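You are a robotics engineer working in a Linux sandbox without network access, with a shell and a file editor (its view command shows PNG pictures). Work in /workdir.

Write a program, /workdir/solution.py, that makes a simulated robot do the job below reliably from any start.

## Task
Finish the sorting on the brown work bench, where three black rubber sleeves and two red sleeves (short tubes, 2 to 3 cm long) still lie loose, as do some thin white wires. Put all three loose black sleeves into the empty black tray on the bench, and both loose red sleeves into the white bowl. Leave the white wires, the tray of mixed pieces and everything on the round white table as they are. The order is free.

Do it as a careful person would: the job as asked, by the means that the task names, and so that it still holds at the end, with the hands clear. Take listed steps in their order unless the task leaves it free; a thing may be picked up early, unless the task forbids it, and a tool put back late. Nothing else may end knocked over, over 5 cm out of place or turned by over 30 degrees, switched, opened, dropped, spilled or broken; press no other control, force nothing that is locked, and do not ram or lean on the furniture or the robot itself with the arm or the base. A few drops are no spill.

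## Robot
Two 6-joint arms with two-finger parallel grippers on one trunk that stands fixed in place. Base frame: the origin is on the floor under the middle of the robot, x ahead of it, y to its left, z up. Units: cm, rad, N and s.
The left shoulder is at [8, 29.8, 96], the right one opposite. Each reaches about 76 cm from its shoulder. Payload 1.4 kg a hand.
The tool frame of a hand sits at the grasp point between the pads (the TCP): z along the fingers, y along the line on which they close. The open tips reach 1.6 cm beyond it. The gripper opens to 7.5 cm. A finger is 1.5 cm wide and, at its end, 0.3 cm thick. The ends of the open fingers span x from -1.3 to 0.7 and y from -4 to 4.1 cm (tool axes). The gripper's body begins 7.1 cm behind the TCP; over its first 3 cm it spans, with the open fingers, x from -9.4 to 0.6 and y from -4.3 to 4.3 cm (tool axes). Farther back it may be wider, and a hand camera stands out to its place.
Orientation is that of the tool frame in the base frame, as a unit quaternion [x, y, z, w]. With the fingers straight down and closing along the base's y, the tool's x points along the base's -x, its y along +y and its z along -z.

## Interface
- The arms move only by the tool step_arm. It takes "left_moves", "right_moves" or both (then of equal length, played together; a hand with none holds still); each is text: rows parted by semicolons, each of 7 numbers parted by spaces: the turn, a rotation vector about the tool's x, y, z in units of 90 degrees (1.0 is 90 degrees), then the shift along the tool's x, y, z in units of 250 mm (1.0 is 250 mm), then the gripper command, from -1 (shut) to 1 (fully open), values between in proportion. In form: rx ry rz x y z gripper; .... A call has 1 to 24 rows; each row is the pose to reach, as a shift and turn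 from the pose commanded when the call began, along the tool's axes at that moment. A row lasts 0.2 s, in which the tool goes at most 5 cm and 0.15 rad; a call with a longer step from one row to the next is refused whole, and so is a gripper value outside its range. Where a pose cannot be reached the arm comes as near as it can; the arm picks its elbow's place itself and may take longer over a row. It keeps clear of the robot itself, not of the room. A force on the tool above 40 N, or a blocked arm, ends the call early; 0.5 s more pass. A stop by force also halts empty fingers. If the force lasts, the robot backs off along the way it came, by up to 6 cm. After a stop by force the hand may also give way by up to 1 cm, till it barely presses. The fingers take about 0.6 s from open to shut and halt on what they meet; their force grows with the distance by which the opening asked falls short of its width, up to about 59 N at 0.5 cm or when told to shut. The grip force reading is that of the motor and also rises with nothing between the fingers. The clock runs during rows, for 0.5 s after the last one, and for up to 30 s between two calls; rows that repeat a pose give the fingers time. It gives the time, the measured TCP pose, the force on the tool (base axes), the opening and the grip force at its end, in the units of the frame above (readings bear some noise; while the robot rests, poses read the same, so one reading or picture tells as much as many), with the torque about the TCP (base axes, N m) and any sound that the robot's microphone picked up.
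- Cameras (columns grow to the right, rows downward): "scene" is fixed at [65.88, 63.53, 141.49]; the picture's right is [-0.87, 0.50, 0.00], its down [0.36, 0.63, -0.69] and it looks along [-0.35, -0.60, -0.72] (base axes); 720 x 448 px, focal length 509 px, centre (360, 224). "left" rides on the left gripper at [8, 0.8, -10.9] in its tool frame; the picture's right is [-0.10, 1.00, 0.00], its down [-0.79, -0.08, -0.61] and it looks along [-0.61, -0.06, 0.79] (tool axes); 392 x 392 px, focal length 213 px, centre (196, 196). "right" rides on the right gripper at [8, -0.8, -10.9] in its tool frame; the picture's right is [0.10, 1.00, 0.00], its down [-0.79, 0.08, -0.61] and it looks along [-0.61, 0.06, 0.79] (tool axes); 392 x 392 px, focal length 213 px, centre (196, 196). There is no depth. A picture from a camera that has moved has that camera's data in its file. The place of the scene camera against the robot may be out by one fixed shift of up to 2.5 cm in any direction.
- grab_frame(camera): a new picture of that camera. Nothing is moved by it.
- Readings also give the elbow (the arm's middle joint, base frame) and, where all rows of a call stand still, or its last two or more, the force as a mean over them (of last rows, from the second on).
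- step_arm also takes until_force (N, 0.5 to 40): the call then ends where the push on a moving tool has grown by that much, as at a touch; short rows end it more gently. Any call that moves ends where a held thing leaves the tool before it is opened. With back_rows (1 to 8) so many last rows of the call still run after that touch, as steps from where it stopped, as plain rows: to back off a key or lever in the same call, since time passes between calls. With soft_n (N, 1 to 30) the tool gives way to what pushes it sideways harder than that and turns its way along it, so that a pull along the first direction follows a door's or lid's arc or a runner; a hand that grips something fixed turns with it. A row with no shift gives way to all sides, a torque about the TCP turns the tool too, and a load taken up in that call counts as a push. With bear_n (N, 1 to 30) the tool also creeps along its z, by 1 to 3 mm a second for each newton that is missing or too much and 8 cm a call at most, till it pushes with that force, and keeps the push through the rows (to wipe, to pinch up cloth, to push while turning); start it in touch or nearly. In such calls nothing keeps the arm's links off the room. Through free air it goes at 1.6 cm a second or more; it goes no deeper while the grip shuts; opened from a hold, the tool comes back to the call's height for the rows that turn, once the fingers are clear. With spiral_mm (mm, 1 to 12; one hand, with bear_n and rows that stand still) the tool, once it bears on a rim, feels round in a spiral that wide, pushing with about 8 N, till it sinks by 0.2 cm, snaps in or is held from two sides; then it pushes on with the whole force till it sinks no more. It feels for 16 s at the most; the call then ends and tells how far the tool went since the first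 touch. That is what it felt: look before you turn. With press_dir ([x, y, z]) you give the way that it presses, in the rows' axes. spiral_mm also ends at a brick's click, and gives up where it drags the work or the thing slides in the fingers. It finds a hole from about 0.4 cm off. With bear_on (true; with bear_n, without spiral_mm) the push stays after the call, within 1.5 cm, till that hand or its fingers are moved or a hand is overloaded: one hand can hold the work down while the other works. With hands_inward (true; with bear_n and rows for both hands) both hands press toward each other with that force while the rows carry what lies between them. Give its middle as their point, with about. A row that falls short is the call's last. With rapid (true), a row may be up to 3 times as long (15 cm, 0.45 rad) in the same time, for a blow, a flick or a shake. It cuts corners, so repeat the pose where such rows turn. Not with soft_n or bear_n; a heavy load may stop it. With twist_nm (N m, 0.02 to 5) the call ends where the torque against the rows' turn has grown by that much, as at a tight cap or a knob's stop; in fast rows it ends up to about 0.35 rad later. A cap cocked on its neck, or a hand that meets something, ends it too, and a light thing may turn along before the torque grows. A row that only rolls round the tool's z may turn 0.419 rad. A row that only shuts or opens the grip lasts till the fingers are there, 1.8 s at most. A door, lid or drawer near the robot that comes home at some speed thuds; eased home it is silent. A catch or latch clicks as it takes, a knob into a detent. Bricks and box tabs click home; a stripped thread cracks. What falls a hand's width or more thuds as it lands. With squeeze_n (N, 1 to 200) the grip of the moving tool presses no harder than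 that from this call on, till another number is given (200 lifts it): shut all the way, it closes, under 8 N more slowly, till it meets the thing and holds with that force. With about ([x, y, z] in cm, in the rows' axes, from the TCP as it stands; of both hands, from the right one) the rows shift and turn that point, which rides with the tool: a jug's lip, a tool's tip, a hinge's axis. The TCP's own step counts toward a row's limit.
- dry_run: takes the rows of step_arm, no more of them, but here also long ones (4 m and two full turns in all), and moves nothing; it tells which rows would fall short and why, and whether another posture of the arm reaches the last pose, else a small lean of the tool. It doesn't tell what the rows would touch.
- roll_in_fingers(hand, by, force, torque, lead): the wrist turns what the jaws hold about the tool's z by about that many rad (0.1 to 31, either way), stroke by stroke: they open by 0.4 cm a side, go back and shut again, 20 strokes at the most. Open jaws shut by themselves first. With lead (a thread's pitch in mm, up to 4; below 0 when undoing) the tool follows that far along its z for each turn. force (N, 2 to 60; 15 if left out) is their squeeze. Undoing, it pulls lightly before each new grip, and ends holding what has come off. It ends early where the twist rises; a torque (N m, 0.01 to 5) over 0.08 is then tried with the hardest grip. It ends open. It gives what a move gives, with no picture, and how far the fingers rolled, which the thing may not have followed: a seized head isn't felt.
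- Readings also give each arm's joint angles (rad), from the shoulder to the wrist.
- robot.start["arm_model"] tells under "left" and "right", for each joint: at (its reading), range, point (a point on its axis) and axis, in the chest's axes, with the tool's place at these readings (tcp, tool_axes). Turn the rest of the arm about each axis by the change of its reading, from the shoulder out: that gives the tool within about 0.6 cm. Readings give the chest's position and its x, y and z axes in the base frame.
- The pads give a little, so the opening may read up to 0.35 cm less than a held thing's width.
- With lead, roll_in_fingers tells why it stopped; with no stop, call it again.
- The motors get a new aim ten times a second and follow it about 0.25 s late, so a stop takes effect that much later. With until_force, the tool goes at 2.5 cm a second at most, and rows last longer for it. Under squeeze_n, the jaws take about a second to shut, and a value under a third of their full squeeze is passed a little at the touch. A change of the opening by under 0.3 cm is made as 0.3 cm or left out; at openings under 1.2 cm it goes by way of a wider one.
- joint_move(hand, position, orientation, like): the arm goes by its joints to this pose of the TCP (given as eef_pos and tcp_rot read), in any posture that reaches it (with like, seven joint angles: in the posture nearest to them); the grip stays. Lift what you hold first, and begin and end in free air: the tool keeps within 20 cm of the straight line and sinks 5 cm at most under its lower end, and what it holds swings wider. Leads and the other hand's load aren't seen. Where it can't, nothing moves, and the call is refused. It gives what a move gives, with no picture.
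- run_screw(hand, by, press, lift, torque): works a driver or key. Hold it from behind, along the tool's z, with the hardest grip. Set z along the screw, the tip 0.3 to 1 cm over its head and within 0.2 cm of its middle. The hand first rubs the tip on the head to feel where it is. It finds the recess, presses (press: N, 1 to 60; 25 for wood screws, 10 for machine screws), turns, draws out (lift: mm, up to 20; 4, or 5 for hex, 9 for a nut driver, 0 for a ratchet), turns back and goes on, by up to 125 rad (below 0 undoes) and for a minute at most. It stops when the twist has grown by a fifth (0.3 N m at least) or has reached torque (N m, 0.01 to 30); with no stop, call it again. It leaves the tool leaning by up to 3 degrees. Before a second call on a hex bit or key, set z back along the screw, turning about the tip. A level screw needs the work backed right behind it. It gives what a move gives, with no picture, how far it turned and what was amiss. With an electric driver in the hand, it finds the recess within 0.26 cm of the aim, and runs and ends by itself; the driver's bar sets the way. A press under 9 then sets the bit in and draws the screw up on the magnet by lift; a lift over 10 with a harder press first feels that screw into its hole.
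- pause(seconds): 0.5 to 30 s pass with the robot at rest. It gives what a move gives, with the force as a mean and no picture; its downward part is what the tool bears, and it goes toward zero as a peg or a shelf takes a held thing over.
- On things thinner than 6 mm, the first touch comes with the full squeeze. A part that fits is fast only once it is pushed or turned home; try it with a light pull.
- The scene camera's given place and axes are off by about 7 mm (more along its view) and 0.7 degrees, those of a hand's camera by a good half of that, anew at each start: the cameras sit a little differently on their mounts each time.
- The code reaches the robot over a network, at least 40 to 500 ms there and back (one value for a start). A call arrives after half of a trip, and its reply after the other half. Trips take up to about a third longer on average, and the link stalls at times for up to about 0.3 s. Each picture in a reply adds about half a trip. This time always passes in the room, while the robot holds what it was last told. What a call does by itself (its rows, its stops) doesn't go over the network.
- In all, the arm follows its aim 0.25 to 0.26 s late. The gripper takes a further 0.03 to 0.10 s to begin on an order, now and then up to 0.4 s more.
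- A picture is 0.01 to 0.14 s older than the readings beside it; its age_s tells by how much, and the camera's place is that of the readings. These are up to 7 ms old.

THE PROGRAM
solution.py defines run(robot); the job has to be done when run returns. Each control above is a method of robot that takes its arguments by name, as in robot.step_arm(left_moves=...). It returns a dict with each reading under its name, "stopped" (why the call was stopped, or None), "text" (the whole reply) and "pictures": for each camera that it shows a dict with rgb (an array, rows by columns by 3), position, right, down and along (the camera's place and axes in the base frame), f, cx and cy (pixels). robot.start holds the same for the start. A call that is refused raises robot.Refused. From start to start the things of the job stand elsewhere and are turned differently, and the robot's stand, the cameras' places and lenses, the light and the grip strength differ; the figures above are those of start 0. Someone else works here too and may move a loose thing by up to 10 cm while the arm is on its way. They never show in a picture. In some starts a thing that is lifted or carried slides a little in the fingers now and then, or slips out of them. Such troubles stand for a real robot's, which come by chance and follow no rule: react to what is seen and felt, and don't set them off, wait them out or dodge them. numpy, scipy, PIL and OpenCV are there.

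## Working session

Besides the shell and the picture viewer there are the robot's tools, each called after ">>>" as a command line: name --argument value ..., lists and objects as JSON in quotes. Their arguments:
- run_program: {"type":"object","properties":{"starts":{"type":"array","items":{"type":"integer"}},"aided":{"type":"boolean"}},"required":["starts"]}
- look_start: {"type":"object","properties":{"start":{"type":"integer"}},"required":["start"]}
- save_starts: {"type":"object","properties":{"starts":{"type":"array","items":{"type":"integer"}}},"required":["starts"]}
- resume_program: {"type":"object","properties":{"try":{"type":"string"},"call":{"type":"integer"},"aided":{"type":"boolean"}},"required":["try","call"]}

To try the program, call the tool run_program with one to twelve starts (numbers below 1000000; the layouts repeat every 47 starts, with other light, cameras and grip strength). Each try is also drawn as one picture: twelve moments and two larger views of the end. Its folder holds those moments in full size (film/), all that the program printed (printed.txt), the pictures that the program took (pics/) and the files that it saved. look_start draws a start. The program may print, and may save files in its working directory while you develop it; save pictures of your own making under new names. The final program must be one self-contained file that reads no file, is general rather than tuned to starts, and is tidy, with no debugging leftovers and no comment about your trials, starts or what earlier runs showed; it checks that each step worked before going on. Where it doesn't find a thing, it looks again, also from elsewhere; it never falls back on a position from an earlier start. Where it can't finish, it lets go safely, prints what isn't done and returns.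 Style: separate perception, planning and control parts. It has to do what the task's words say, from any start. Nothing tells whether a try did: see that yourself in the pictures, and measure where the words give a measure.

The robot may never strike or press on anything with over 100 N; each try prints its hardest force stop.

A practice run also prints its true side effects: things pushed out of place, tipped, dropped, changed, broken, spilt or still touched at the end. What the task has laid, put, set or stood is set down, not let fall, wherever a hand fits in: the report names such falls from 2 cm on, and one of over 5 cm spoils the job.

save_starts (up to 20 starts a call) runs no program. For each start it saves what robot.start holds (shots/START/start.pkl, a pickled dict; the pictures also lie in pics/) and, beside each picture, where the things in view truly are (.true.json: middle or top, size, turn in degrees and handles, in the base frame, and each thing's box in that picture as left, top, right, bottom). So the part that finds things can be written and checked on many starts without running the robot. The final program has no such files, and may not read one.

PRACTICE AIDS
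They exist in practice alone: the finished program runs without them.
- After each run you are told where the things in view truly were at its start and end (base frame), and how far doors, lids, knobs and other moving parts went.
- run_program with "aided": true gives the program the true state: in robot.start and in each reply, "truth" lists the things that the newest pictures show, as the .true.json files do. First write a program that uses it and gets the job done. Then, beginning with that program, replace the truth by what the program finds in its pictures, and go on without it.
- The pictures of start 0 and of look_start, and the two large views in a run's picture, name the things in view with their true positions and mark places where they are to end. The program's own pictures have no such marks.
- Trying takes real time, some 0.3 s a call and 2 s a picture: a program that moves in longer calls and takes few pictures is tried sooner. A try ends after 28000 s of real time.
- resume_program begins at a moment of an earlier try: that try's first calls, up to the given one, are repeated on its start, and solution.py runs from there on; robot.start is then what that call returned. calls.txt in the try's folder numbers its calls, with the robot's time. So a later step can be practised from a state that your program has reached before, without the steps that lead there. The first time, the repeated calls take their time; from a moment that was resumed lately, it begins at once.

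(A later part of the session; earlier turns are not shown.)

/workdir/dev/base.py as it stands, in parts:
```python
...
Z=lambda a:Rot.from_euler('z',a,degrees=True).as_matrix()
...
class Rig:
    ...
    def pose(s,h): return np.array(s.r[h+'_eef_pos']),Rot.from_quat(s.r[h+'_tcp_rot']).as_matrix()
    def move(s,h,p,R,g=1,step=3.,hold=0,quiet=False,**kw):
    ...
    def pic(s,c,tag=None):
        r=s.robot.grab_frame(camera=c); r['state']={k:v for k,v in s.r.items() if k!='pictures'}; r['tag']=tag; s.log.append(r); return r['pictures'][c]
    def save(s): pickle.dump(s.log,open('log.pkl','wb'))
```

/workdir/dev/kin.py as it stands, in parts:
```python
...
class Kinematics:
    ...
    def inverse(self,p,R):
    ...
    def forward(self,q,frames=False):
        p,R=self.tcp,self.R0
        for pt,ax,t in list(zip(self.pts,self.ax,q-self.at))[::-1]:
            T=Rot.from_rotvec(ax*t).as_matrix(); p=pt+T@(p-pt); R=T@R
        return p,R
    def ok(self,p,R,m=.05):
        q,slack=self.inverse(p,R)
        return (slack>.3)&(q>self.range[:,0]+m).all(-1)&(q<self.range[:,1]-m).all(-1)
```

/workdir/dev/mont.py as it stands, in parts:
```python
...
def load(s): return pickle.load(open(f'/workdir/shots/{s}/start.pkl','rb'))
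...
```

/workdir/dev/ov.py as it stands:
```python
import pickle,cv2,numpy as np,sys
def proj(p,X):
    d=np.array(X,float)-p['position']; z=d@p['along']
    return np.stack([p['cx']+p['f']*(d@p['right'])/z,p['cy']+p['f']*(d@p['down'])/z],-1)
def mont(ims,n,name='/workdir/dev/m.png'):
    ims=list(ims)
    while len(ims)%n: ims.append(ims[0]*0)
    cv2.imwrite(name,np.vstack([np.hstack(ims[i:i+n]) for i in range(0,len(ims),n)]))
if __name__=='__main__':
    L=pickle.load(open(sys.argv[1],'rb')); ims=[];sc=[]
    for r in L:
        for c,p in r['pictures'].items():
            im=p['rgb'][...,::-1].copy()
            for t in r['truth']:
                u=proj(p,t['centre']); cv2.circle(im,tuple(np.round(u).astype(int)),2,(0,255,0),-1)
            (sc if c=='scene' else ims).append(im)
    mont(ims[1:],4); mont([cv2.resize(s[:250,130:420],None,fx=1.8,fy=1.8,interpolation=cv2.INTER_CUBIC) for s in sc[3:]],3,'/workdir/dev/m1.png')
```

```bash
cd /workdir && cat > dev/c1.py <<'E'
import sys; sys.path.insert(0,'dev')
from ov import *
ims=[]
for s,ks in ((1,(4,20)),(4,(6,22)),(12,(5,25)),(13,(7,19)),(15,(9,24)),(17,(3,21))):
    L=pickle.load(open(f'runs/005_start{s}/log.pkl','rb'))
    for k in ks:
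        p=list(L[k]['pictures'].values())[0]; im=p['rgb'].astype(np.float32)
        b=cv2.GaussianBlur(im,(0,0),.8)+6
        a=np.log(b[...,0]/((b[...,1]+b[...,2])/2))
        ims+= [p['rgb'][...,::-1][:260],cv2.applyColorMap(np.clip((a+.2)*255,0,255).astype(np.uint8),cv2.COLORMAP_TURBO)[:260]]
mont(ims,4)
E
python3 dev/c1.py
```

```text
(no output)
```

View /workdir/dev/m.png

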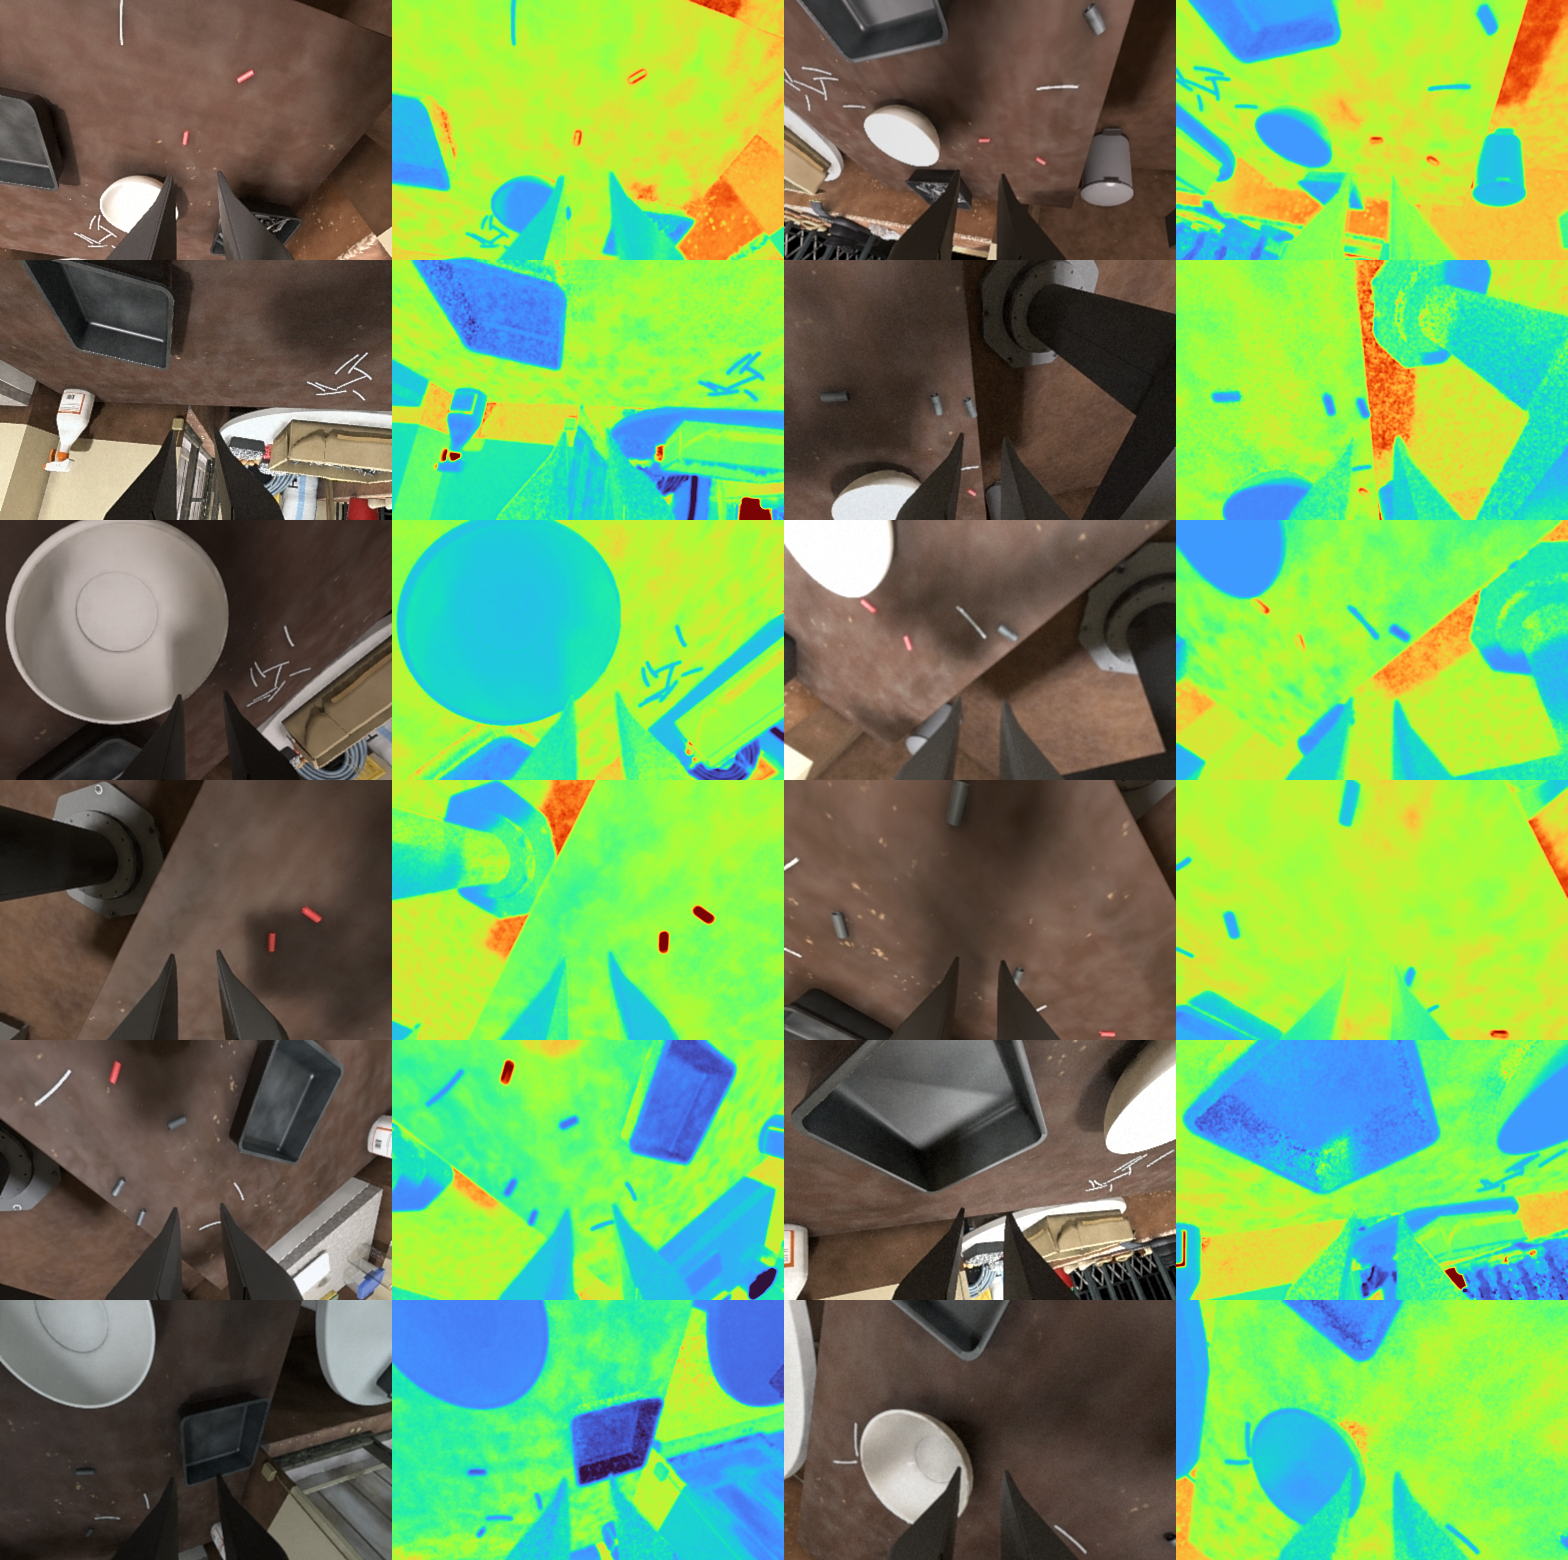

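```bash
cd /workdir && cat > dev/e1.py <<'E'
import sys; sys.path.insert(0,'dev')
from ov import *
from kin import *
from scipy.optimize import least_squares
np.set_printoptions(precision=2,suppress=True,linewidth=200)
def blobs(p):
    im=p['rgb'].astype(np.float32); b=cv2.GaussianBlur(im,(0,0),.8)+6
    a=np.log(b[...,0]/((b[...,1]+b[...,2])/2))
    med=lambda x,s,o:cv2.medianBlur(np.clip(x*s+o,0,255).astype(np.uint8),41).astype(np.float32)/s-o/s
    d=a-med(a,200,60); lum=b.mean(2); rel=lum/med(lum,1,0); rg=b[...,0]-b[...,1]
    out=[]
    for kind,m in (('g',d<-.14),('red',(rg>1.8*med(rg,1,50)+15)&(d>.05))):
        n,lab,st,c=cv2.connectedComponentsWithStats(m.astype(np.uint8))
        for i in range(1,n):
            x,y,w,h,A=st[i]
            if A<12 or A>1500 or x<2 or y<2 or x+w>390: continue
            if y+h>160 and abs(c[i][0]-196)<45+(y+h-160)*.8: continue
            if kind=='g': k='whi' if np.percentile(rel[lab==i],80)>1.55 else 'bla'
            else: k='red'
            out.append((k,c[i]))
    return out
DATA={}
for s in (1,4,12,13,15,17):
    L=pickle.load(open(f'runs/005_start{s}/log.pkl','rb')); S=L[0]
    for h in ('left','right'):
        K=Kinematics(S['arm_model'][h],np.array(S['chest position'])); views=[]
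        for r in L:
            if h not in r['pictures']: continue
            p=r['pictures'][h]; st=r['state']; B=blobs(p); X=[];U=[]
            for t in r['truth']:
                k=t['name'][:3]
                if k not in('bla','red','whi') or (k=='whi' and t['yaw'] not in (0,-30,-90)): continue
                if (np.array(t['centre'])-p['position'])@p['along']<3: continue
                u=proj(p,t['centre']); c=sorted([(np.linalg.norm(b-u),i) for i,(kk,b) in enumerate(B) if kk==k])
                if c and c[0][0]<30 and (len(c)==1 or c[1][0]>c[0][0]*1.8): X.append(t['centre']);U.append(B[c[0][1]][1])
            if X: views.append((p,np.array(st[h+'_joint angles'])[[0,1,3,4,5,6]],np.array(X),np.array(U)))
        DATA[s,h]=(K,views)
pickle.dump(DATA,open('dev/e1.pkl','wb'))
E
cat > dev/e2.py <<'E'
import sys; sys.path.insert(0,'dev')
from ov import *
from kin import *
from scipy.optimize import least_squares
np.set_printoptions(precision=1,suppress=True,linewidth=200)
DATA=pickle.load(open('dev/e1.pkl','rb')); rv=lambda v:Rot.from_rotvec(np.radians(v)).as_matrix()
for (s,h),(K,views) in DATA.items():
    F=[K.forward(v[1]) for v in views]
    def res(x,model):
        out=[]
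        for (p,q,X,U),(P,R) in zip(views,F):
            c=R.T@(p['position']-P)+x[:3]; A=R.T@np.stack([p['right'],p['down'],p['along']],1)
            P2,R2=P,R
            if model=='tool': R2=R@rv(x[3:6]); P2=P+x[6:9]
            if model=='base': R2=rv(x[3:6])@R; P2=P+x[6:9]
            if model=='both': R2=rv(x[3:6])@R@rv(x[9:12]); P2=P+x[6:9]
            if model=='joint': P2,R2=K.forward(q+np.radians(x[3:9]))
            if model=='joint+': P2,R2=K.forward(q+np.radians(x[3:9])); P2=P2+x[9:12]
            if model=='jrot': _,R2=K.forward(q+np.radians(x[3:9])); P2=P+x[9:12]
            Y=(X-(P2+R2@c))@(R2@A); out.append((Y[:,:2]/Y[:,2:]*p['f']+195.5-U).ravel())
        return np.concatenate(out+[x*.3])
    print(s,h,sum(len(v[2]) for v in views))
    for model,n in (('tool',9),('base',9),('both',12),('joint',9),('joint+',12),('jrot',12)):
        o=least_squares(res,np.zeros(n),args=(model,),loss='soft_l1',max_nfev=30)
        o=least_squares(res,o.x,args=(model,),loss='cauchy',max_nfev=30); e=np.abs(o.fun[:-n])
        print('   %7s med %.2f p80 %.2f'%(model,np.median(e),np.percentile(e,80)),o.x)
E
python3 dev/e1.py; python3 dev/e2.py
```

```text
1 left 20
      tool med 0.80 p80 3.36 [-0.3  0.2  0.5  0.7 -0.8  0.7  0.7 -0.3 -0. ]
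      base med 0.52 p80 1.70 [-0.9 -0.   0.4 -0.9 -2.4 -1.1 -0.4  0.1 -0.7]
      both med 0.40 p80 1.76 [-1.1  0.3  0.1 -0.6 -2.2 -0.1 -0.2 -0.1 -1.   0.8  0.6  1. ]
     joint med 0.56 p80 1.09 [-0.4  0.  -0.2 -0.3  0.9  0.9 -2.6 -0.7 -1.2]
    joint+ med 0.34 p80 0.80 [-0.2 -0.   0.1 -0.1  0.2 -0.1 -2.2 -0.2 -0.9 -0.8  0.1 -0.4]
      jrot med 0.31 p80 1.03 [-0.6  0.   0.1 -0.  -0.8 -0.8 -0.8 -0.3 -1.  -0.1 -0.1 -0.8]
1 right 31
      tool med 0.65 p80 1.43 [ 0.4 -0.2 -0.8 -0.5 -0.8 -0.3  0.2  0.5 -0.6]
      base med 0.38 p80 0.93 [ 0.1 -0.  -0.9  1.1 -0.6  0.2 -0.1  0.  -0.8]
      both med 0.40 p80 0.90 [-0.   0.  -1.   1.2 -0.8  0.5 -0.1 -0.1 -0.9  0.2  0.3  0.2]
     joint med 0.42 p80 0.88 [ 0.3 -0.2 -1.3 -0.1  0.4  1.7 -2.7 -0.6 -0.1]
    joint+ med 0.37 p80 0.88 [ 0.3 -0.2 -1.5 -0.  -0.1  2.3 -2.9 -0.6 -0.1  0.1  0.1 -0.3]
      jrot med 0.44 p80 0.84 [ 0.2 -0.1 -1.   0.1 -0.3 -0.3 -0.3 -0.6 -0.   0.   0.1 -0.8]
4 left 25
      tool med 1.12 p80 3.51 [-0.2  0.4 -1.4 -0.2  1.3  4.1 -0.7  0.6 -1.2]
      base med 0.99 p80 3.56 [ 0.4  0.2 -0.3  5.3 -1.  -3.1 -1.  -1.1  0.6]
      both med 0.70 p80 2.08 [ 0.9  0.8 -0.9  4.4  1.6 -0.2 -0.  -1.1  0.1  1.  -1.4  4.1]
     joint med 0.51 p80 1.36 [ 0.1  0.1 -0.9  0.2  2.5 -2.8  2.7  1.  -4. ]
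    joint+ med 0.39 p80 1.00 [ 0.1  0.1 -1.3  0.2  1.7 -0.5  2.7  0.9 -4.   1.3 -0.6  0. ]
      jrot med 0.46 p80 1.44 [ 0.3  0.4 -1.1  0.8  1.3  1.3  1.3  2.  -3.9  0.3 -0.7 -0.8]
4 right 32
      tool med 0.81 p80 2.03 [ 0.3  0.3 -0.8  0.5  1.4  3.1 -0.2 -0.6 -0.5]
      base med 0.84 p80 2.11 [ 0.6  0.  -0.4 -0.   2.1 -3.   0.3 -0.6 -0.2]
      both med 0.79 p80 1.71 [ 0.4 -0.1 -0.9 -0.8  1.4 -1.3  0.2 -0.2 -0.5 -0.4  0.9  1.9]
     joint med 0.72 p80 1.62 [ 0.5 -0.2 -0.5 -1.   1.2 -1.   1.2 -0.8  2.2]
    joint+ med 0.54 p80 1.11 [ 0.5 -0.3 -0.6 -0.5  0.3 -1.3  2.3 -1.1  2.5  0.5 -0.3 -0.8]
      jrot med 0.64 p80 1.41 [ 0.6 -0.  -0.8 -0.8  0.6  0.6  0.6 -1.3  2.1  0.4 -0.6 -0.6]
12 left 45
      tool med 0.70 p80 1.40 [-0.1 -0.3 -0.7  0.2  1.4  1.3 -0.2  0.4 -1. ]
      base med 0.60 p80 1.43 [ 0.4 -0.5 -0.4  1.4  0.8 -1.   0.1 -0.  -0.4]
      both med 0.55 p80 1.20 [ 0.3 -0.3 -0.5  1.3  0.4 -0.5 -0.1 -0.  -0.5  0.4  0.3  0.6]
     joint med 0.57 p80 1.57 [ 0.3 -0.6 -0.3  0.3  0.4  0.   0.2  1.  -1. ]
    joint+ med 0.38 p80 1.00 [ 0.2 -0.5 -0.5  0.1  0.6  0.8  0.5  0.4 -1.3  0.8  0.   0.1]
      jrot med 0.52 p80 1.26 [ 0.3 -0.5 -0.4  0.3  0.5  0.5  0.5  0.3 -0.9  0.3  0.2 -0.6]
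12 right 32
      tool med 1.33 p80 5.44 [-0.9 -0.  -3.1  0.5  5.7  0.6 -0.9 -2.  -3.7]
      base med 1.16 p80 4.15 [ 0.8 -0.2 -0.6 -1.7  5.8 -0.6  0.6 -1.1 -1.4]
      both med 0.96 p80 3.43 [ 0.4 -0.2 -1.2 -1.7  4.5 -2.4  0.1 -1.2 -1.8 -0.3  1.5 -1.5]
     joint med 1.07 p80 2.59 [ 0.8 -0.2 -0.2 -1.1  3.9 -4.2  5.3 -0.6  0.2]
    joint+ med 0.61 p80 1.04 [ 0.6 -0.3 -0.2 -0.6  1.  -1.3  6.  -1.9  0.2  2.  -0.2 -0.8]
      jrot med 0.92 p80 1.93 [ 0.6 -0.2 -1.   0.1  1.8  1.8  1.8 -1.6  1.1  0.3 -1.1 -1.6]
13 left 37
      tool med 1.24 p80 3.71 [-0.5  0.1 -1.2 -0.8  3.1  0.7 -0.7  0.8 -1.1]
      base med 1.32 p80 3.18 [ 0.4  0.  -0.8  2.8  2.3 -0.3 -0.2  0.3 -0.1]
      both med 1.46 p80 2.82 [ 0.3  0.6 -0.3  3.9  2.4  0.5 -0.1 -0.3  0.4  1.6  0.7  0.5]
     joint med 0.85 p80 1.78 [ 0.3  0.2 -1.2  0.8  1.6  0.5  0.2  1.7  0.5]
    joint+ med 0.37 p80 0.86 [ 0.1  0.  -0.8 -0.   1.3  0.2  2.5  0.3 -0.7  1.4 -0.1  0. ]
      jrot med 0.93 p80 2.10 [ 0.3  0.  -0.9  0.3  1.1  1.1  1.1  1.1 -0.2  0.   0.4 -0.8]
13 right 31
      tool med 1.49 p80 7.17 [ 0.3  0.2 -0.9  2.3  0.  -2.3 -0.8 -1.  -1.8]
      base med 1.18 p80 4.07 [ 0.4 -0.2 -1.1 -2.8  1.7  2.6 -0.4 -0.6 -1.6]
      both med 0.89 p80 3.64 [ 0.5 -0.3 -1.2 -2.5  1.7  3.2 -0.4 -0.7 -1.7 -0.3 -0.8  0.5]
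     joint med 1.21 p80 5.08 [ 0.5  0.1  0.7  1.3  0.  -0.6  2.8  3.  -1.1]
    joint+ med 0.48 p80 1.11 [ 0.6  0.1 -0.8  1.3  0.8  0.8  3.2  1.3 -1.3  2.3 -0.4 -0.2]
      jrot med 0.98 p80 3.83 [ 0.4 -0.2 -1.   2.9  1.1  1.1  1.1  1.5  0.1 -0.1 -0.6 -1.3]
15 left 43
      tool med 1.44 p80 3.63 [-0.3 -0.6 -0.7 -0.5 -1.3 -2.2  0.4 -1.  -0.1]
      base med 1.24 p80 2.99 [-1.1 -0.3 -0.9 -1.4 -2.5  1.6 -0.7 -0.5 -1.1]
      both med 0.95 p80 3.12 [-1.  -0.7 -1.2 -1.2 -3.  -1.2 -0.6 -0.5 -1.2 -0.7  0.7 -3.2]
     joint med 0.79 p80 1.82 [-0.4 -0.2 -1.1  0.7  1.3 -0.4 -1.9  0.4  2.6]
    joint+ med 0.46 p80 1.01 [-0.4 -0.3 -0.9  0.3  0.7 -1.5 -1.9  0.6  2.  -1.1  0.3 -1. ]
      jrot med 0.61 p80 1.89 [-0.6 -0.4 -1.   1.4 -1.1 -1.1 -1.1  0.6  3.1 -0.5 -0.2 -1.3]
15 right 30
      tool med 1.02 p80 4.63 [ 0.4 -0.5 -1.1 -2.3 -3.4  2.8  0.8  1.2 -1. ]
      base med 0.95 p80 3.62 [-0.4  0.4 -1.2  3.5 -4.4 -2.  -0.6  0.1 -1.1]
      both med 0.60 p80 2.77 [-0.5  0.3 -1.   3.1 -4.7  0.3 -0.7  0.2 -0.9 -0.2  0.   2.4]
     joint med 0.74 p80 1.92 [-0.1 -0.3 -1.4  0.6 -2.1  5.8 -7.9 -0.1  3. ]
    joint+ med 0.50 p80 1.13 [-0.2 -0.3 -0.2  0.4  1.  -1.2 -4.   0.   2.5 -1.9 -0.5  0.1]
      jrot med 0.63 p80 2.17 [-0.2  0.2 -0.8  0.9 -1.8 -1.8 -1.8  0.1  3.  -0.5  0.4 -0.7]
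17 left 26
      tool med 0.46 p80 1.37 [ 0.6  0.4 -0.8  0.9 -0.2 -0.6  0.6 -0.5 -0.9]
      base med 0.34 p80 1.05 [ 0.5  0.  -0.7 -0.9 -0.7  0.7  0.3 -0.1 -0.9]
      both med 0.38 p80 1.09 [ 0.3  0.2 -0.8 -0.6 -1.   0.3  0.2 -0.2 -1.   0.4  0.5 -0.4]
     joint med 0.21 p80 0.76 [ 0.5  0.1 -0.4 -0.3  1.2 -0.5 -0.9 -0.6  0.7]
    joint+ med 0.25 p80 0.64 [ 0.5  0.1 -0.4 -0.4  1.1 -0.7 -0.6 -0.5  0.6 -0.  -0.1 -0.2]
      jrot med 0.37 p80 0.92 [ 0.4  0.1 -0.6 -0.8 -0.3 -0.3 -0.3 -0.6  0.1  0.3 -0.1 -0.8]
17 right 25
      tool med 1.31 p80 3.63 [-1.1  0.1 -1.4  0.5  1.   2.3 -1.2 -0.8 -1.8]
      base med 0.52 p80 3.24 [-1.  -0.1 -1.5 -0.3  2.9 -2.7 -0.4 -0.7 -1.8]
      both med 0.54 p80 2.88 [-0.6 -0.4 -0.9 -1.1  3.1 -3.4 -0.5 -0.6 -1.3 -0.9 -1.6 -1.1]
     joint med 0.61 p80 1.84 [-0.7 -0.3 -0.8 -0.6  1.9 -0.5  1.4 -0.6  1.7]
    joint+ med 0.47 p80 1.41 [-0.4 -0.  -0.4  0.1  1.3 -0.2  2.5 -0.9  2.5  1.5 -0.4  0.1]
      jrot med 0.77 p80 1.98 [-0.7 -0.1 -0.7 -2.1  1.2  1.2  1.2 -0.8  0.1 -0.2 -0.5 -1.1]
```

```bash
cd /workdir && cat dev/base.py dev/kin.py > solution.py; cat >> solution.py <<'E'
import sys
CAL={3163:[-0.6,1.,-1.3,6.,-1.9,0.2,2.,-0.2,-0.8],3127:[1.3,0.8,0.8,3.2,1.3,-1.3,2.3,-0.4,-0.2],3144:[0.4,1.,-1.2,-4.,0.,2.5,-1.9,-0.5,0.1],3311:[-0.5,0.3,-1.3,2.3,-1.1,2.5,0.5,-0.3,-0.8]}
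def run(robot):
    sys.stdout=open('out.txt','w',buffering=1)
    g=Rig(robot); s=robot.start; key=round(s['left_eef_pos'][0]*100); rng=np.random.default_rng(key); c=np.array(CAL[key])
    h='right'; K=Kinematics(s['arm_model'][h],np.array(s['chest position']))
    def go(h,p,R):
        g.r=robot.joint_move(hand=h,position=list(map(float,p)),orientation=Rot.from_matrix(R).as_quat().tolist()); g.cmd[h]=[np.array(p,float),R]
    go('left',[22,36,97],Z(20)@D)
    t=min([t for t in s['truth'] if t['name']=='black sleeve'],key=lambda t:np.hypot(t['centre'][0]-40,t['centre'][1]+15))
    P=np.array(t['centre']); az=np.degrees(np.arctan2(P[1]+30,P[0]-6)); yaw=(t['yaw']-az+90)%180-90+az
    p,R=K.forward(K.inverse(np.array([P[0],P[1],73.6])-c[6:],Z(yaw)@D)[0]-np.radians(c[:6])); print('grasp',p)
    G=-.2
    go(h,p+[0,0,12],R); g.move(h,p+[0,0,3],R,G)
    for i in range(2): g.move(h,g.cmd[h][0]+p+[0,0,3]-g.pose(h)[0],R,G)
    g.pic(h); stall=0
    for i in range(16):
        z=g.pose(h)[0][2]; e=(p-g.pose(h)[0])*.7; e[2]=-.35
        g.move(h,g.cmd[h][0]+e,R,G)
        stall=stall+1 if z-g.pose(h)[0][2]<.1 and i>2 else 0
        if stall==2: break
    g.move(h,g.cmd[h][0]+[0,0,.9],R,G); g.pic(h)
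    g.move(h,*g.cmd[h],-1,hold=2,squeeze_n={3163:5,3127:10,3144:20,3311:40}[key]); g.pic(h)
    g.move(h,g.cmd[h][0]+[0,0,10],R,-1); g.pic(h); n=0; rec=[]
    while n<45:
        p=np.array([rng.uniform(30,72),rng.uniform(-40,12),rng.uniform(86,94)])
        az=np.degrees(np.arctan2(*(p-K.base)[1::-1])); tilt=rng.uniform(-15,65); R=Z(az)@Y(tilt)@X(rng.uniform(-20,20))@Z(rng.uniform(-105,105))@D
        if not K.ok(p,R,.1) or (p+R@[9,0,-12])[2]<87 or (tilt>15 and K.inverse(p,R)[1]>8): continue
        try: go(h,p,R)
        except robot.Refused as e: print(e); continue
        r=g.move(h,p,R,-1); rec.append({k:v for k,v in r.items() if k!='pictures'}|{'cmd':(p,R)}); n+=1
        print([t for t in r['truth'] if t['centre'][2]>80 and 'sleeve' in t['name']])
    g.pic(h); g.save(); pickle.dump((s['arm_model'],rec),open('rec.pkl','wb'))
E
```

```text
(no output)
```

>>> run_program --starts '[12,13,15,4]' --aided true

```text
start 12: the program ran to its end; ended at 146 s after 117 calls; force stops 0; side effects: black sleeve is still touched; picture: runs/006_start12/film.png
truly, at the start (base frame, cm): black sleeve middle [39.3, 14.1, 72.6], turned -165.0 degrees; spare tray middle [71.2, -2.1, 74.7], turned 70.0 degrees; black sleeve middle [46.1, -1.6, 72.6], turned 73.0 degrees; black sleeve middle [42.7, -17.6, 72.6], turned -69.0 degrees; red sleeve middle [49.7, 29.2, 72.4], turned 140.0 degrees; cereal bowl middle [62.3, 18.8, 75.4], turned -7.0 degrees; red sleeve middle [57.9, 29.3, 72.4], turned -174.0 degrees; white wire middle [44.0, 17.4, 72.1], turned 0.0 degrees; white wire middle [48.0, -18.1, 72.1], turned -30.0 degrees; white wire middle [58.0, -16.1, 72.1], turned -90.0 degrees
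truly, at the end (base frame, cm): black sleeve middle [39.3, 14.1, 72.6], turned -165.0 degrees; spare tray middle [71.2, -2.1, 74.7], turned 70.0 degrees; black sleeve middle [46.1, -1.6, 72.6], turned 73.0 degrees; black sleeve middle [39.9, -8.6, 89.9], turned -18.0 degrees; red sleeve middle [49.7, 29.2, 72.4], turned 140.0 degrees; cereal bowl middle [62.3, 18.8, 75.4], turned -7.0 degrees; red sleeve middle [57.9, 29.3, 72.4], turned -174.0 degrees; white wire middle [48.0, -18.1, 72.1], turned -30.0 degrees; white wire middle [58.0, -16.1, 72.1], turned -90.0 degrees; white wire middle [44.0, 17.4, 72.1], turned 0.0 degrees
truly, parts that move: kitchen scale tare button slides from 0 (shut) to 2 (open) mm: -0 at the start, -0 to -0 on the way, -0 at the end

start 13: the program ran to its end; ended at 133 s after 118 calls; force stops 0; side effects: black sleeve is still touched; picture: runs/006_start13/film.png
truly, at the start (base frame, cm): black sleeve middle [50.4, -2.2, 72.6], turned -148.0 degrees; spare tray middle [80.3, -15.8, 74.7], turned 173.0 degrees; black sleeve middle [59.4, -22.9, 72.6], turned 34.0 degrees; black sleeve middle [41.6, -19.8, 72.6], turned -156.0 degrees; red sleeve middle [48.0, 18.5, 72.4], turned -51.0 degrees; cereal bowl middle [70.9, 4.8, 75.4], turned -61.0 degrees; red sleeve middle [49.5, 23.6, 72.4], turned -178.0 degrees; white wire middle [54.1, 5.5, 72.1], turned 0.0 degrees; white wire middle [58.1, -30.0, 72.1], turned -30.0 degrees
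truly, at the end (base frame, cm): black sleeve middle [50.4, -2.2, 72.6], turned -148.0 degrees; spare tray middle [80.3, -15.8, 74.7], turned 173.0 degrees; black sleeve middle [59.4, -22.9, 72.6], turned 34.0 degrees; black sleeve middle [34.2, -17.5, 91.0], turned -154.0 degrees; red sleeve middle [48.0, 18.5, 72.4], turned -51.0 degrees; cereal bowl middle [70.9, 4.8, 75.4], turned -61.0 degrees; red sleeve middle [49.5, 23.6, 72.4], turned -178.0 degrees; white wire middle [58.1, -30.0, 72.1], turned -30.0 degrees; white wire middle [54.1, 5.5, 72.1], turned 0.0 degrees; white wire middle [68.1, -28.0, 72.1], turned -90.0 degrees

start 15: the program ran to its end; ended at 118 s after 118 calls; force stops 0; side effects: black sleeve is still touched; picture: runs/006_start15/film.png
truly, at the start (base frame, cm): black sleeve middle [35.3, -12.1, 72.6], turned 16.0 degrees; spare tray middle [65.9, -20.4, 74.7], turned 129.0 degrees; black sleeve middle [49.2, -10.9, 72.6], turned 164.0 degrees; black sleeve middle [33.8, -19.2, 72.6], turned 29.0 degrees; red sleeve middle [46.0, -1.2, 72.4], turned -155.0 degrees; cereal bowl middle [61.3, 3.7, 75.4], turned -136.0 degrees; red sleeve middle [44.7, 31.0, 72.4], turned -140.0 degrees; white wire middle [39.0, 1.7, 72.1], turned 0.0 degrees; white wire middle [43.0, -33.8, 72.1], turned -30.0 degrees; white wire middle [53.0, -31.8, 72.1], turned -90.0 degrees
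truly, at the end (base frame, cm): black sleeve middle [45.2, -4.5, 90.5], turned 70.0 degrees; spare tray middle [65.9, -20.4, 74.7], turned 129.0 degrees; black sleeve middle [49.2, -10.9, 72.6], turned 164.0 degrees; black sleeve middle [33.8, -19.2, 72.6], turned 29.0 degrees; red sleeve middle [46.0, -1.2, 72.4], turned -155.0 degrees; cereal bowl middle [61.3, 3.7, 75.4], turned -136.0 degrees; red sleeve middle [44.7, 31.0, 72.4], turned -140.0 degrees; white wire middle [39.0, 1.7, 72.1], turned 0.0 degrees; white wire middle [53.0, -31.8, 72.1], turned -90.0 degrees; white wire middle [43.0, -33.8, 72.1], turned -30.0 degrees

start 4: the program ran to its end; ended at 126 s after 119 calls; force stops 0; side effects: black sleeve is still touched; picture: runs/006_start4/film.png
truly, at the start (base frame, cm): black sleeve middle [42.5, -4.0, 72.6], turned -88.0 degrees; spare tray middle [69.3, -14.1, 74.7], turned 66.0 degrees; black sleeve middle [54.4, -7.3, 72.6], turned -6.0 degrees; black sleeve middle [37.9, -2.6, 72.6], turned 102.0 degrees; red sleeve middle [45.5, 25.9, 72.4], turned 66.0 degrees; cereal bowl middle [54.1, 10.6, 75.4], turned -1.0 degrees; red sleeve middle [39.7, 17.9, 72.4], turned 120.0 degrees; white wire middle [40.5, 10.5, 72.1], turned 0.0 degrees; white wire middle [44.5, -25.0, 72.1], turned -30.0 degrees
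truly, at the end (base frame, cm): black sleeve middle [62.9, -19.6, 90.4], turned 137.0 degrees; spare tray middle [69.3, -14.1, 74.7], turned 66.0 degrees; black sleeve middle [54.4, -7.3, 72.6], turned -6.0 degrees; black sleeve middle [37.9, -2.6, 72.6], turned 102.0 degrees; red sleeve middle [45.5, 25.9, 72.4], turned 66.0 degrees; cereal bowl middle [54.1, 10.6, 75.4], turned -1.0 degrees; red sleeve middle [39.7, 17.9, 72.4], turned 120.0 degrees; white wire middle [44.5, -25.0, 72.1], turned -30.0 degrees; white wire middle [40.5, 10.5, 72.1], turned 0.0 degrees
```

```bash
cd /workdir && head -28 runs/006_start12/out.txt | cut -c1-200; for s in 13 15 4; do grep -A0 grasp runs/006_start$s/out.txt;  grep -B7 -m1 "^\[" runs/006_start$s/out.txt | cut -c1-200; tail -2 runs/006_start$s/out.txt | cut -c1-200; done
```

```text
grasp [ 42.59 -17.11  74.52]
right [ 42.59 -17.11  77.52] at [ 42.98 -17.01  78.04] err [0.39 0.1  0.52] [ 0.3 -0.7  0. ] F [-0.4, 0.1, 2.0] op 3.04 0.0 None 4.2
right [ 42.2  -17.22  77.01] at [ 42.55 -17.17  77.46] err [0.35 0.05 0.45] [ 0.3 -0.5 -0.1] F [-2.1, 0.3, 3.6] op 3.04 0.1 None 5.2
right [ 42.24 -17.16  77.07] at [ 42.53 -17.07  77.48] err [0.29 0.09 0.41] [ 0.2 -0.6  0. ] F [0.1, 0.4, 1.2] op 3.04 0.0 None 6.2
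right [ 42.28 -17.19  76.72] at [ 42.57 -17.08  77.29] err [0.29 0.11 0.57] [ 0.3 -0.7  0. ] F [-0.8, -0.2, 1.9] op 3.04 0.0 None 7.7
right [ 42.29 -17.22  76.37] at [ 42.58 -17.11  76.84] err [0.29 0.11 0.47] [ 0.3 -0.7 -0.1] F [2.6, 0.3, 0.8] op 3.04 0.0 None 8.7
right [ 42.3  -17.22  76.02] at [ 42.57 -17.09  76.53] err [0.27 0.13 0.51] [ 0.3 -0.7  0. ] F [-2.5, -0.7, 1.9] op 3.04 0.0 None 9.7
right [ 42.31 -17.24  75.67] at [ 42.61 -17.13  76.15] err [0.3  0.11 0.48] [ 0.3 -0.7 -0.1] F [0.4, 0.7, 1.8] op 3.04 0.0 None 10.7
right [ 42.29 -17.23  75.32] at [ 42.6  -17.17  75.85] err [0.31 0.06 0.53] [ 0.3 -0.7 -0.1] F [-0.7, 0.1, 2.1] op 3.04 0.1 None 11.7
right [ 42.29 -17.19  74.97] at [ 42.61 -17.12  75.52] err [0.32 0.07 0.55] [ 0.3 -0.6 -0.1] F [0.1, 0.1, 2.0] op 3.04 0.1 None 12.7
right [ 42.27 -17.19  74.62] at [ 42.62 -17.14  75.08] err [0.35 0.05 0.46] [ 0.3 -0.7 -0.2] F [3.8, 1.7, 0.8] op 3.04 0.0 None 13.7
right [ 42.25 -17.17  74.27] at [ 42.61 -17.07  74.84] err [0.36 0.1  0.57] [ 0.2 -0.8 -0.1] F [-0.1, 0.4, 0.9] op 3.04 0.1 None 14.7
right [ 42.24 -17.2   73.92] at [ 42.57 -17.14  74.42] err [0.33 0.06 0.5 ] [ 0.3 -0.7 -0.1] F [1.1, 0.2, 1.4] op 3.04 0.1 None 15.7
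right [ 42.25 -17.18  73.57] at [ 42.46 -17.05  74.05] err [0.21 0.13 0.48] [ 0.3 -0.6  0. ] F [-1.4, -1.8, 3.6] op 3.04 0.1 None 16.7
right [ 42.34 -17.23  73.22] at [ 42.51 -17.19  73.82] err [0.17 0.04 0.6 ] [ 0.3 -0.6 -0.1] F [-1.8, -0.2, 5.5] op 3.04 0.2 None 17.7
right [ 42.39 -17.17  72.87] at [ 42.49 -17.13  73.77] err [0.1  0.04 0.9 ] [ 0.3 -0.6 -0.1] F [-3.8, -0.9, 5.5] op 3.04 0.2 None 18.7
right [ 42.46 -17.16  72.52] at [ 42.48 -17.08  73.73] err [0.02 0.08 1.21] [ 0.2 -0.3  0. ] F [-3.5, -1.3, 7.2] op 3.04 0.3 None 19.7
right [ 42.46 -17.16  73.42] at [ 42.48 -17.06  73.84] err [0.02 0.1  0.42] [ 0.2 -0.3  0. ] F [-0.1, -1.8, 4.7] op 3.04 0.0 None 20.7
right [ 42.46 -17.16  73.42] at [ 42.31 -17.16  73.8 ] err [-0.15  0.    0.38] [0.2 0.1 0.3] F [-0.6, -0.7, 1.7] op 0.77 17.8 None 24.3
right [ 42.46 -17.16  83.42] at [ 42.06 -17.32  82.71] err [-0.4  -0.16 -0.71] [-0.   0.9  0.2] F [1.8, 0.2, -2.1] op 0.77 18.2 None 26.4
right [34.31 10.53 88.74] at [34.1  10.7  89.14] err [-0.21  0.17  0.4 ] [ 0.7  0.2 -0.1] F [-4.3, -6.5, -0.9] op 0.77 18.0 None 29.5
[{'name': 'black sleeve', 'centre': [34.5, 8.6, 87.6], 'size': [2.9, 1.2, 1.1], 'yaw': -14.0, 'tilt': 28, 'foot_top_z': [86.5, 88.6]}]
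right [ 44.23 -15.88  92.03] at [ 44.1  -15.77  91.56] err [-0.13  0.11 -0.47] [-0.1  0.6  0. ] F [4.9, 2.6, 0.1] op 0.77 17.9 None 32.5
[{'name': 'black sleeve', 'centre': [44.4, -17.4, 89.9], 'size': [2.9, 1.2, 1.1], 'yaw': 121.0, 'tilt': 21, 'foot_top_z': [89.0, 90.9]}]
it found no way there; nothing moved
right [ 56.37 -16.8   91.74] at [ 56.35 -16.64  91.32] err [-0.02  0.16 -0.42] [0.2 0.4 0.3] F [6.4, 1.2, 0.7] op 0.77 17.3 None 36.0
[{'name': 'black sleeve', 'centre': [56.0, -16.7, 89.8], 'size': [2.9, 1.2, 1.1], 'yaw': -33.0, 'tilt': 3, 'foot_top_z': [89.2, 90.5]}]
right [ 52.88 -16.29  92.7 ] at [ 53.   -16.23  92.45] err [ 0.12  0.06 -0.25] [-0.2  0.5 -0.1] F [6.7, 0.6, 2.1] op 0.77 18.0 None 38.2
grasp [ 41.51 -19.05  74.3 ]
right [ 41.29 -19.09  73.04] at [ 41.43 -19.1   73.55] err [ 0.14 -0.01  0.51] [-0.1 -0.7 -0.1] F [-2.0, -0.3, 3.3] op 3.05 0.1 None 16.5
right [ 41.35 -19.05  72.69] at [ 41.43 -19.11  73.52] err [ 0.08 -0.06  0.83] [-0.1 -0.6 -0.1] F [-3.9, -0.5, 4.6] op 3.05 0.1 None 17.5
right [ 41.41 -19.01  72.34] at [ 41.45 -19.1   73.47] err [ 0.04 -0.09  1.13] [-0.3 -0.4 -0.1] F [-4.4, -0.8, 6.7] op 3.05 0.1 None 18.5
right [ 41.41 -19.01  73.24] at [ 41.44 -19.07  73.57] err [ 0.03 -0.06  0.33] [-0.2 -0.3 -0.1] F [-0.9, -1.1, 1.7] op 3.05 0.4 None 19.4
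right [ 41.41 -19.01  73.24] at [ 41.58 -18.99  73.58] err [0.17 0.02 0.34] [-0.  -0.3 -0.2] F [-3.6, -1.0, 1.8] op 0.85 9.0 None 22.5
right [ 41.41 -19.01  83.24] at [ 40.99 -19.16  82.59] err [-0.42 -0.15 -0.65] [-0.3  1.  -0.1] F [-0.2, -0.3, -2.0] op 0.85 9.0 None 24.4
right [ 62.55 -34.86  87.6 ] at [ 62.42 -35.24  87.68] err [-0.13 -0.38  0.08] [-0.4 -0.2 -0.1] F [-9.3, 1.5, -1.3] op 0.85 9.0 None 27.1
[{'name': 'black sleeve', 'centre': [62.3, -34.9, 85.7], 'size': [2.9, 1.2, 1.1], 'yaw': 169.0, 'tilt': 26, 'foot_top_z': [84.5, 86.9]}]
right [ 34.38 -16.67  91.86] at [ 34.16 -16.54  91.94] err [-0.22  0.13  0.08] [ 0.5 -0.2 -0.2] F [-3.4, -1.1, -0.5] op 0.85 9.2 None 132.2
[{'name': 'black sleeve', 'centre': [34.2, -17.5, 91.0], 'size': [2.9, 1.2, 1.1], 'yaw': -154.0, 'tilt': 25, 'foot_top_z': [90.2, 91.8]}]
grasp [ 35.52 -13.02  74.15]
right [ 35.27 -13.22  73.3 ] at [ 35.53 -13.05  73.79] err [0.26 0.17 0.49] [ 0.6 -0.4  0.2] F [-0.5, 0.3, 1.7] op 2.97 0.0 None 13.5
right [ 35.27 -13.2   72.95] at [ 35.49 -12.98  73.73] err [0.22 0.22 0.78] [ 0.6 -0.4  0.3] F [1.5, -0.2, 4.1] op 2.97 0.1 None 14.3
right [ 35.29 -13.22  72.6 ] at [ 35.53 -13.02  73.72] err [0.24 0.2  1.12] [ 0.6 -0.4  0.2] F [-2.0, 0.1, 5.4] op 2.97 0.1 None 15.1
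right [ 35.29 -13.22  73.5 ] at [ 35.53 -13.06  73.73] err [0.24 0.16 0.23] [ 0.6 -0.4  0.2] F [2.7, 2.1, 0.1] op 2.97 0.0 None 15.9
right [ 35.29 -13.22  73.5 ] at [ 35.49 -13.03  73.71] err [0.2  0.19 0.21] [ 0.5 -0.6 -0. ] F [0.3, -0.3, 0.3] op 0.73 21.9 None 18.5
right [ 35.29 -13.22  83.5 ] at [ 34.97 -13.4   82.92] err [-0.32 -0.18 -0.58] [-0.2  0.6 -0. ] F [2.9, 1.6, -2.3] op 0.73 21.9 None 20.1
right [ 63.68 -22.03  88.25] at [ 63.69 -22.14  88.91] err [ 0.01 -0.11  0.66] [-0.2 -0.4 -0.3] F [-2.3, -1.0, 0.9] op 0.73 22.0 None 22.5
[{'name': 'black sleeve', 'centre': [63.3, -21.8, 89.0], 'size': [2.9, 1.2, 1.1], 'yaw': 99.0, 'tilt': 24, 'foot_top_z': [88.2, 89.9]}]
right [46.03 -5.73 91.51] at [45.82 -5.79 90.69] err [-0.21 -0.06 -0.82] [-0.9  1.1  0.1] F [2.7, 1.7, -0.1] op 0.73 22.0 None 117.8
[{'name': 'black sleeve', 'centre': [45.2, -4.5, 90.5], 'size': [2.9, 1.2, 1.1], 'yaw': 70.0, 'tilt': 30, 'foot_top_z': [89.3, 91.8]}]
grasp [42.38 -3.43 74.15]
right [42.39 -3.62 73.48] at [42.2  -3.63 73.82] err [-0.19 -0.01  0.34] [ 0.   0.1 -0.2] F [-3.5, -2.4, 1.2] op 2.98 0.0 None 13.4
right [42.51 -3.48 73.13] at [42.22 -3.6  73.74] err [-0.29 -0.12  0.61] [-0.1  0.2 -0.4] F [-6.5, -3.2, 1.9] op 2.99 0.4 None 14.3
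right [42.62 -3.36 72.78] at [42.23 -3.57 73.73] err [-0.39 -0.21  0.95] [-0.4  0.5 -0.2] F [-5.8, -4.1, 4.7] op 2.96 0.0 None 15.2
right [42.62 -3.36 73.68] at [42.26 -3.59 73.83] err [-0.36 -0.23  0.15] [-0.4  0.5 -0.4] F [0.1, 0.9, -1.4] op 2.98 0.1 None 16.1
right [42.62 -3.36 73.68] at [42.33 -3.53 73.82] err [-0.29 -0.17  0.14] [-0.2  0.3 -0.2] F [-1.7, 0.2, 0.4] op 0.66 43.2 None 18.2
right [42.62 -3.36 83.68] at [42.19 -3.74 82.98] err [-0.43 -0.38 -0.7 ] [-0.6  0.9 -0.2] F [-0.4, 0.1, -3.2] op 0.66 43.3 None 20.0
right [ 48.37 -18.73  89.98] at [ 48.74 -18.72  89.9 ] err [ 0.37  0.01 -0.08] [ 0.2 -0.2 -0.4] F [4.4, 0.8, -0.4] op 0.66 43.9 None 22.3
[{'name': 'black sleeve', 'centre': [48.7, -19.5, 88.6], 'size': [2.9, 1.2, 1.1], 'yaw': -76.0, 'tilt': 29, 'foot_top_z': [87.9, 89.4]}]
right [ 62.7  -19.96  92.28] at [ 62.63 -20.03  91.5 ] err [-0.07 -0.07 -0.78] [-0.5  0.9  0. ] F [5.7, -0.2, -0.2] op 0.66 43.4 None 125.3
[{'name': 'black sleeve', 'centre': [62.9, -19.6, 90.4], 'size': [2.9, 1.2, 1.1], 'yaw': 137.0, 'tilt': 25, 'foot_top_z': [89.3, 91.5]}]
```

```bash
cd /workdir && cat > dev/e3.py <<'E'
import sys; sys.path.insert(0,'dev')
from ov import *
from kin import *
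from scipy.optimize import least_squares
np.set_printoptions(precision=2,suppress=True,linewidth=200)
ims=[]
for s in (12,13,15,4):
    am,rec=pickle.load(open(f'runs/006_start{s}/rec.pkl','rb')); K=Kinematics(am['right'],np.array(rec[0]['chest position']))
    Q=[];X=[];Yw=[]
    for r in rec:
        t=[t for t in r['truth'] if t['centre'][2]>80 and 'sleeve' in t['name']][0]
        Q.append(K.inverse(r['right_eef_pos'],Rot.from_quat(r['right_tcp_rot']).as_matrix())[0]); X.append(t['centre']); Yw.append(t['yaw'])
    Q=np.array(Q);X=np.array(X)
    def res(x,m):
        out=[]
        for q,p,yw in zip(Q,X,Yw):
            dq=x[:6].copy()
            if 'sag' in m:
                a=(q-K.zero)*K.sign; up,fo,ha=np.cos(np.cumsum(a[1:4]))
                dq[1]+=x[12]*(up+.6*fo+.2*ha); dq[2]+=x[13]*(fo+.3*ha); dq[3]+=x[14]*ha
            P,R=K.forward(q+np.radians(dq)); out.append(P+x[6:9]+R@x[9:12]-p); out.append([((np.degrees(np.arctan2(R[1,0],R[0,0]))-yw+90)%180-90)*.1])
        return np.concatenate(out+[x*.01,[x[10]*5]])
    for m,n in (('joint',12),('sag',15)):
        o=least_squares(res,np.zeros(n),args=(m,)); e=o.fun[:-n-1].reshape(-1,4); print(s,m,'rms',e.std(0),'max',np.abs(e).max(0),o.x)
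    lag=np.degrees(np.array([K.inverse(*r['cmd'])[0] for r in rec])-Q); sg=np.sign(np.diff(Q,axis=0))
    print('   lag*dir',np.median(lag[1:]*sg,0),'std',(lag[1:]*sg).std(0),'bias',lag.mean(0))
    for r in pickle.load(open(f'runs/006_start{s}/log.pkl','rb')): ims.append(cv2.resize(r['pictures']['right']['rgb'][90:230,126:266,::-1],None,fx=2,fy=2,interpolation=cv2.INTER_CUBIC))
mont(ims,5)
E
python3 dev/e3.py
```

```text
12 joint rms [0.34 0.17 0.37 0.08] max [1.82 0.66 1.92 0.2 ] [-0.75  0.36 -1.89  7.48 -2.15  0.01  2.11 -0.14 -1.53  0.33  0.02  0.4 ]
12 sag rms [0.33 0.14 0.37 0.09] max [1.8  0.67 1.97 0.21] [-0.69 -2.51  3.26  7.3  -2.01  0.06  2.14 -0.17 -1.77  0.31  0.03  0.75  1.59 -4.99  3.07]
   lag*dir [ 0.04  0.68  0.44 -0.01  0.23  0.22] std [0.11 0.39 0.52 0.51 0.3  0.13] bias [ 0.   -0.18 -0.07  0.    0.08 -0.03]
13 joint rms [0.27 0.19 0.49 0.07] max [1.52 0.87 2.98 0.16] [ 0.15  0.04 -1.99  6.3   1.14 -2.65  1.47  0.42 -1.33  0.26 -0.03  0.87]
13 sag rms [0.27 0.18 0.47 0.07] max [1.48 0.87 2.8  0.15] [ 0.21 -3.96  5.01  6.38  1.32 -2.61  1.6   0.47 -2.09  0.27 -0.02  0.83  2.3  -6.64  2.03]
   lag*dir [-0.04  0.72  0.41  0.16  0.28  0.21] std [0.19 0.57 0.55 0.46 0.31 0.16] bias [ 0.06 -0.06 -0.03  0.04  0.07  0.01]
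15 joint rms [0.07 0.1  0.06 0.04] max [0.21 0.27 0.14 0.12] [ 0.45  0.25 -1.11 -3.49  0.15  2.78 -2.03 -0.46 -0.36 -0.09  0.    0.66]
15 sag rms [0.07 0.09 0.06 0.04] max [0.17 0.25 0.15 0.1 ] [ 0.44  0.14  0.84 -3.51  0.08  2.78 -2.01 -0.47 -0.23 -0.08  0.    0.75  0.17 -2.    1.12]
   lag*dir [-0.01  0.6  -0.29  0.24  0.18  0.2 ] std [0.16 0.48 0.72 0.44 0.28 0.16] bias [-0.   -0.06 -0.18  0.09 -0.07 -0.03]
4 joint rms [0.07 0.1  0.06 0.03] max [0.19 0.21 0.11 0.07] [-0.18  0.35 -0.19  1.13 -1.01  2.39  0.43 -0.31 -0.19  0.38 -0.01  0.8 ]
4 sag rms [0.07 0.1  0.06 0.03] max [0.19 0.21 0.11 0.07] [-0.19  0.01  0.37  1.07 -1.02  2.39  0.43 -0.31 -0.22  0.38 -0.01  0.83  0.18 -0.49  0.3 ]
   lag*dir [0.04 0.65 0.29 0.08 0.28 0.27] std [0.16 0.51 0.4  0.34 0.23 0.15] bias [-0.03 -0.17  0.11 -0.04 -0.02  0.05]
```

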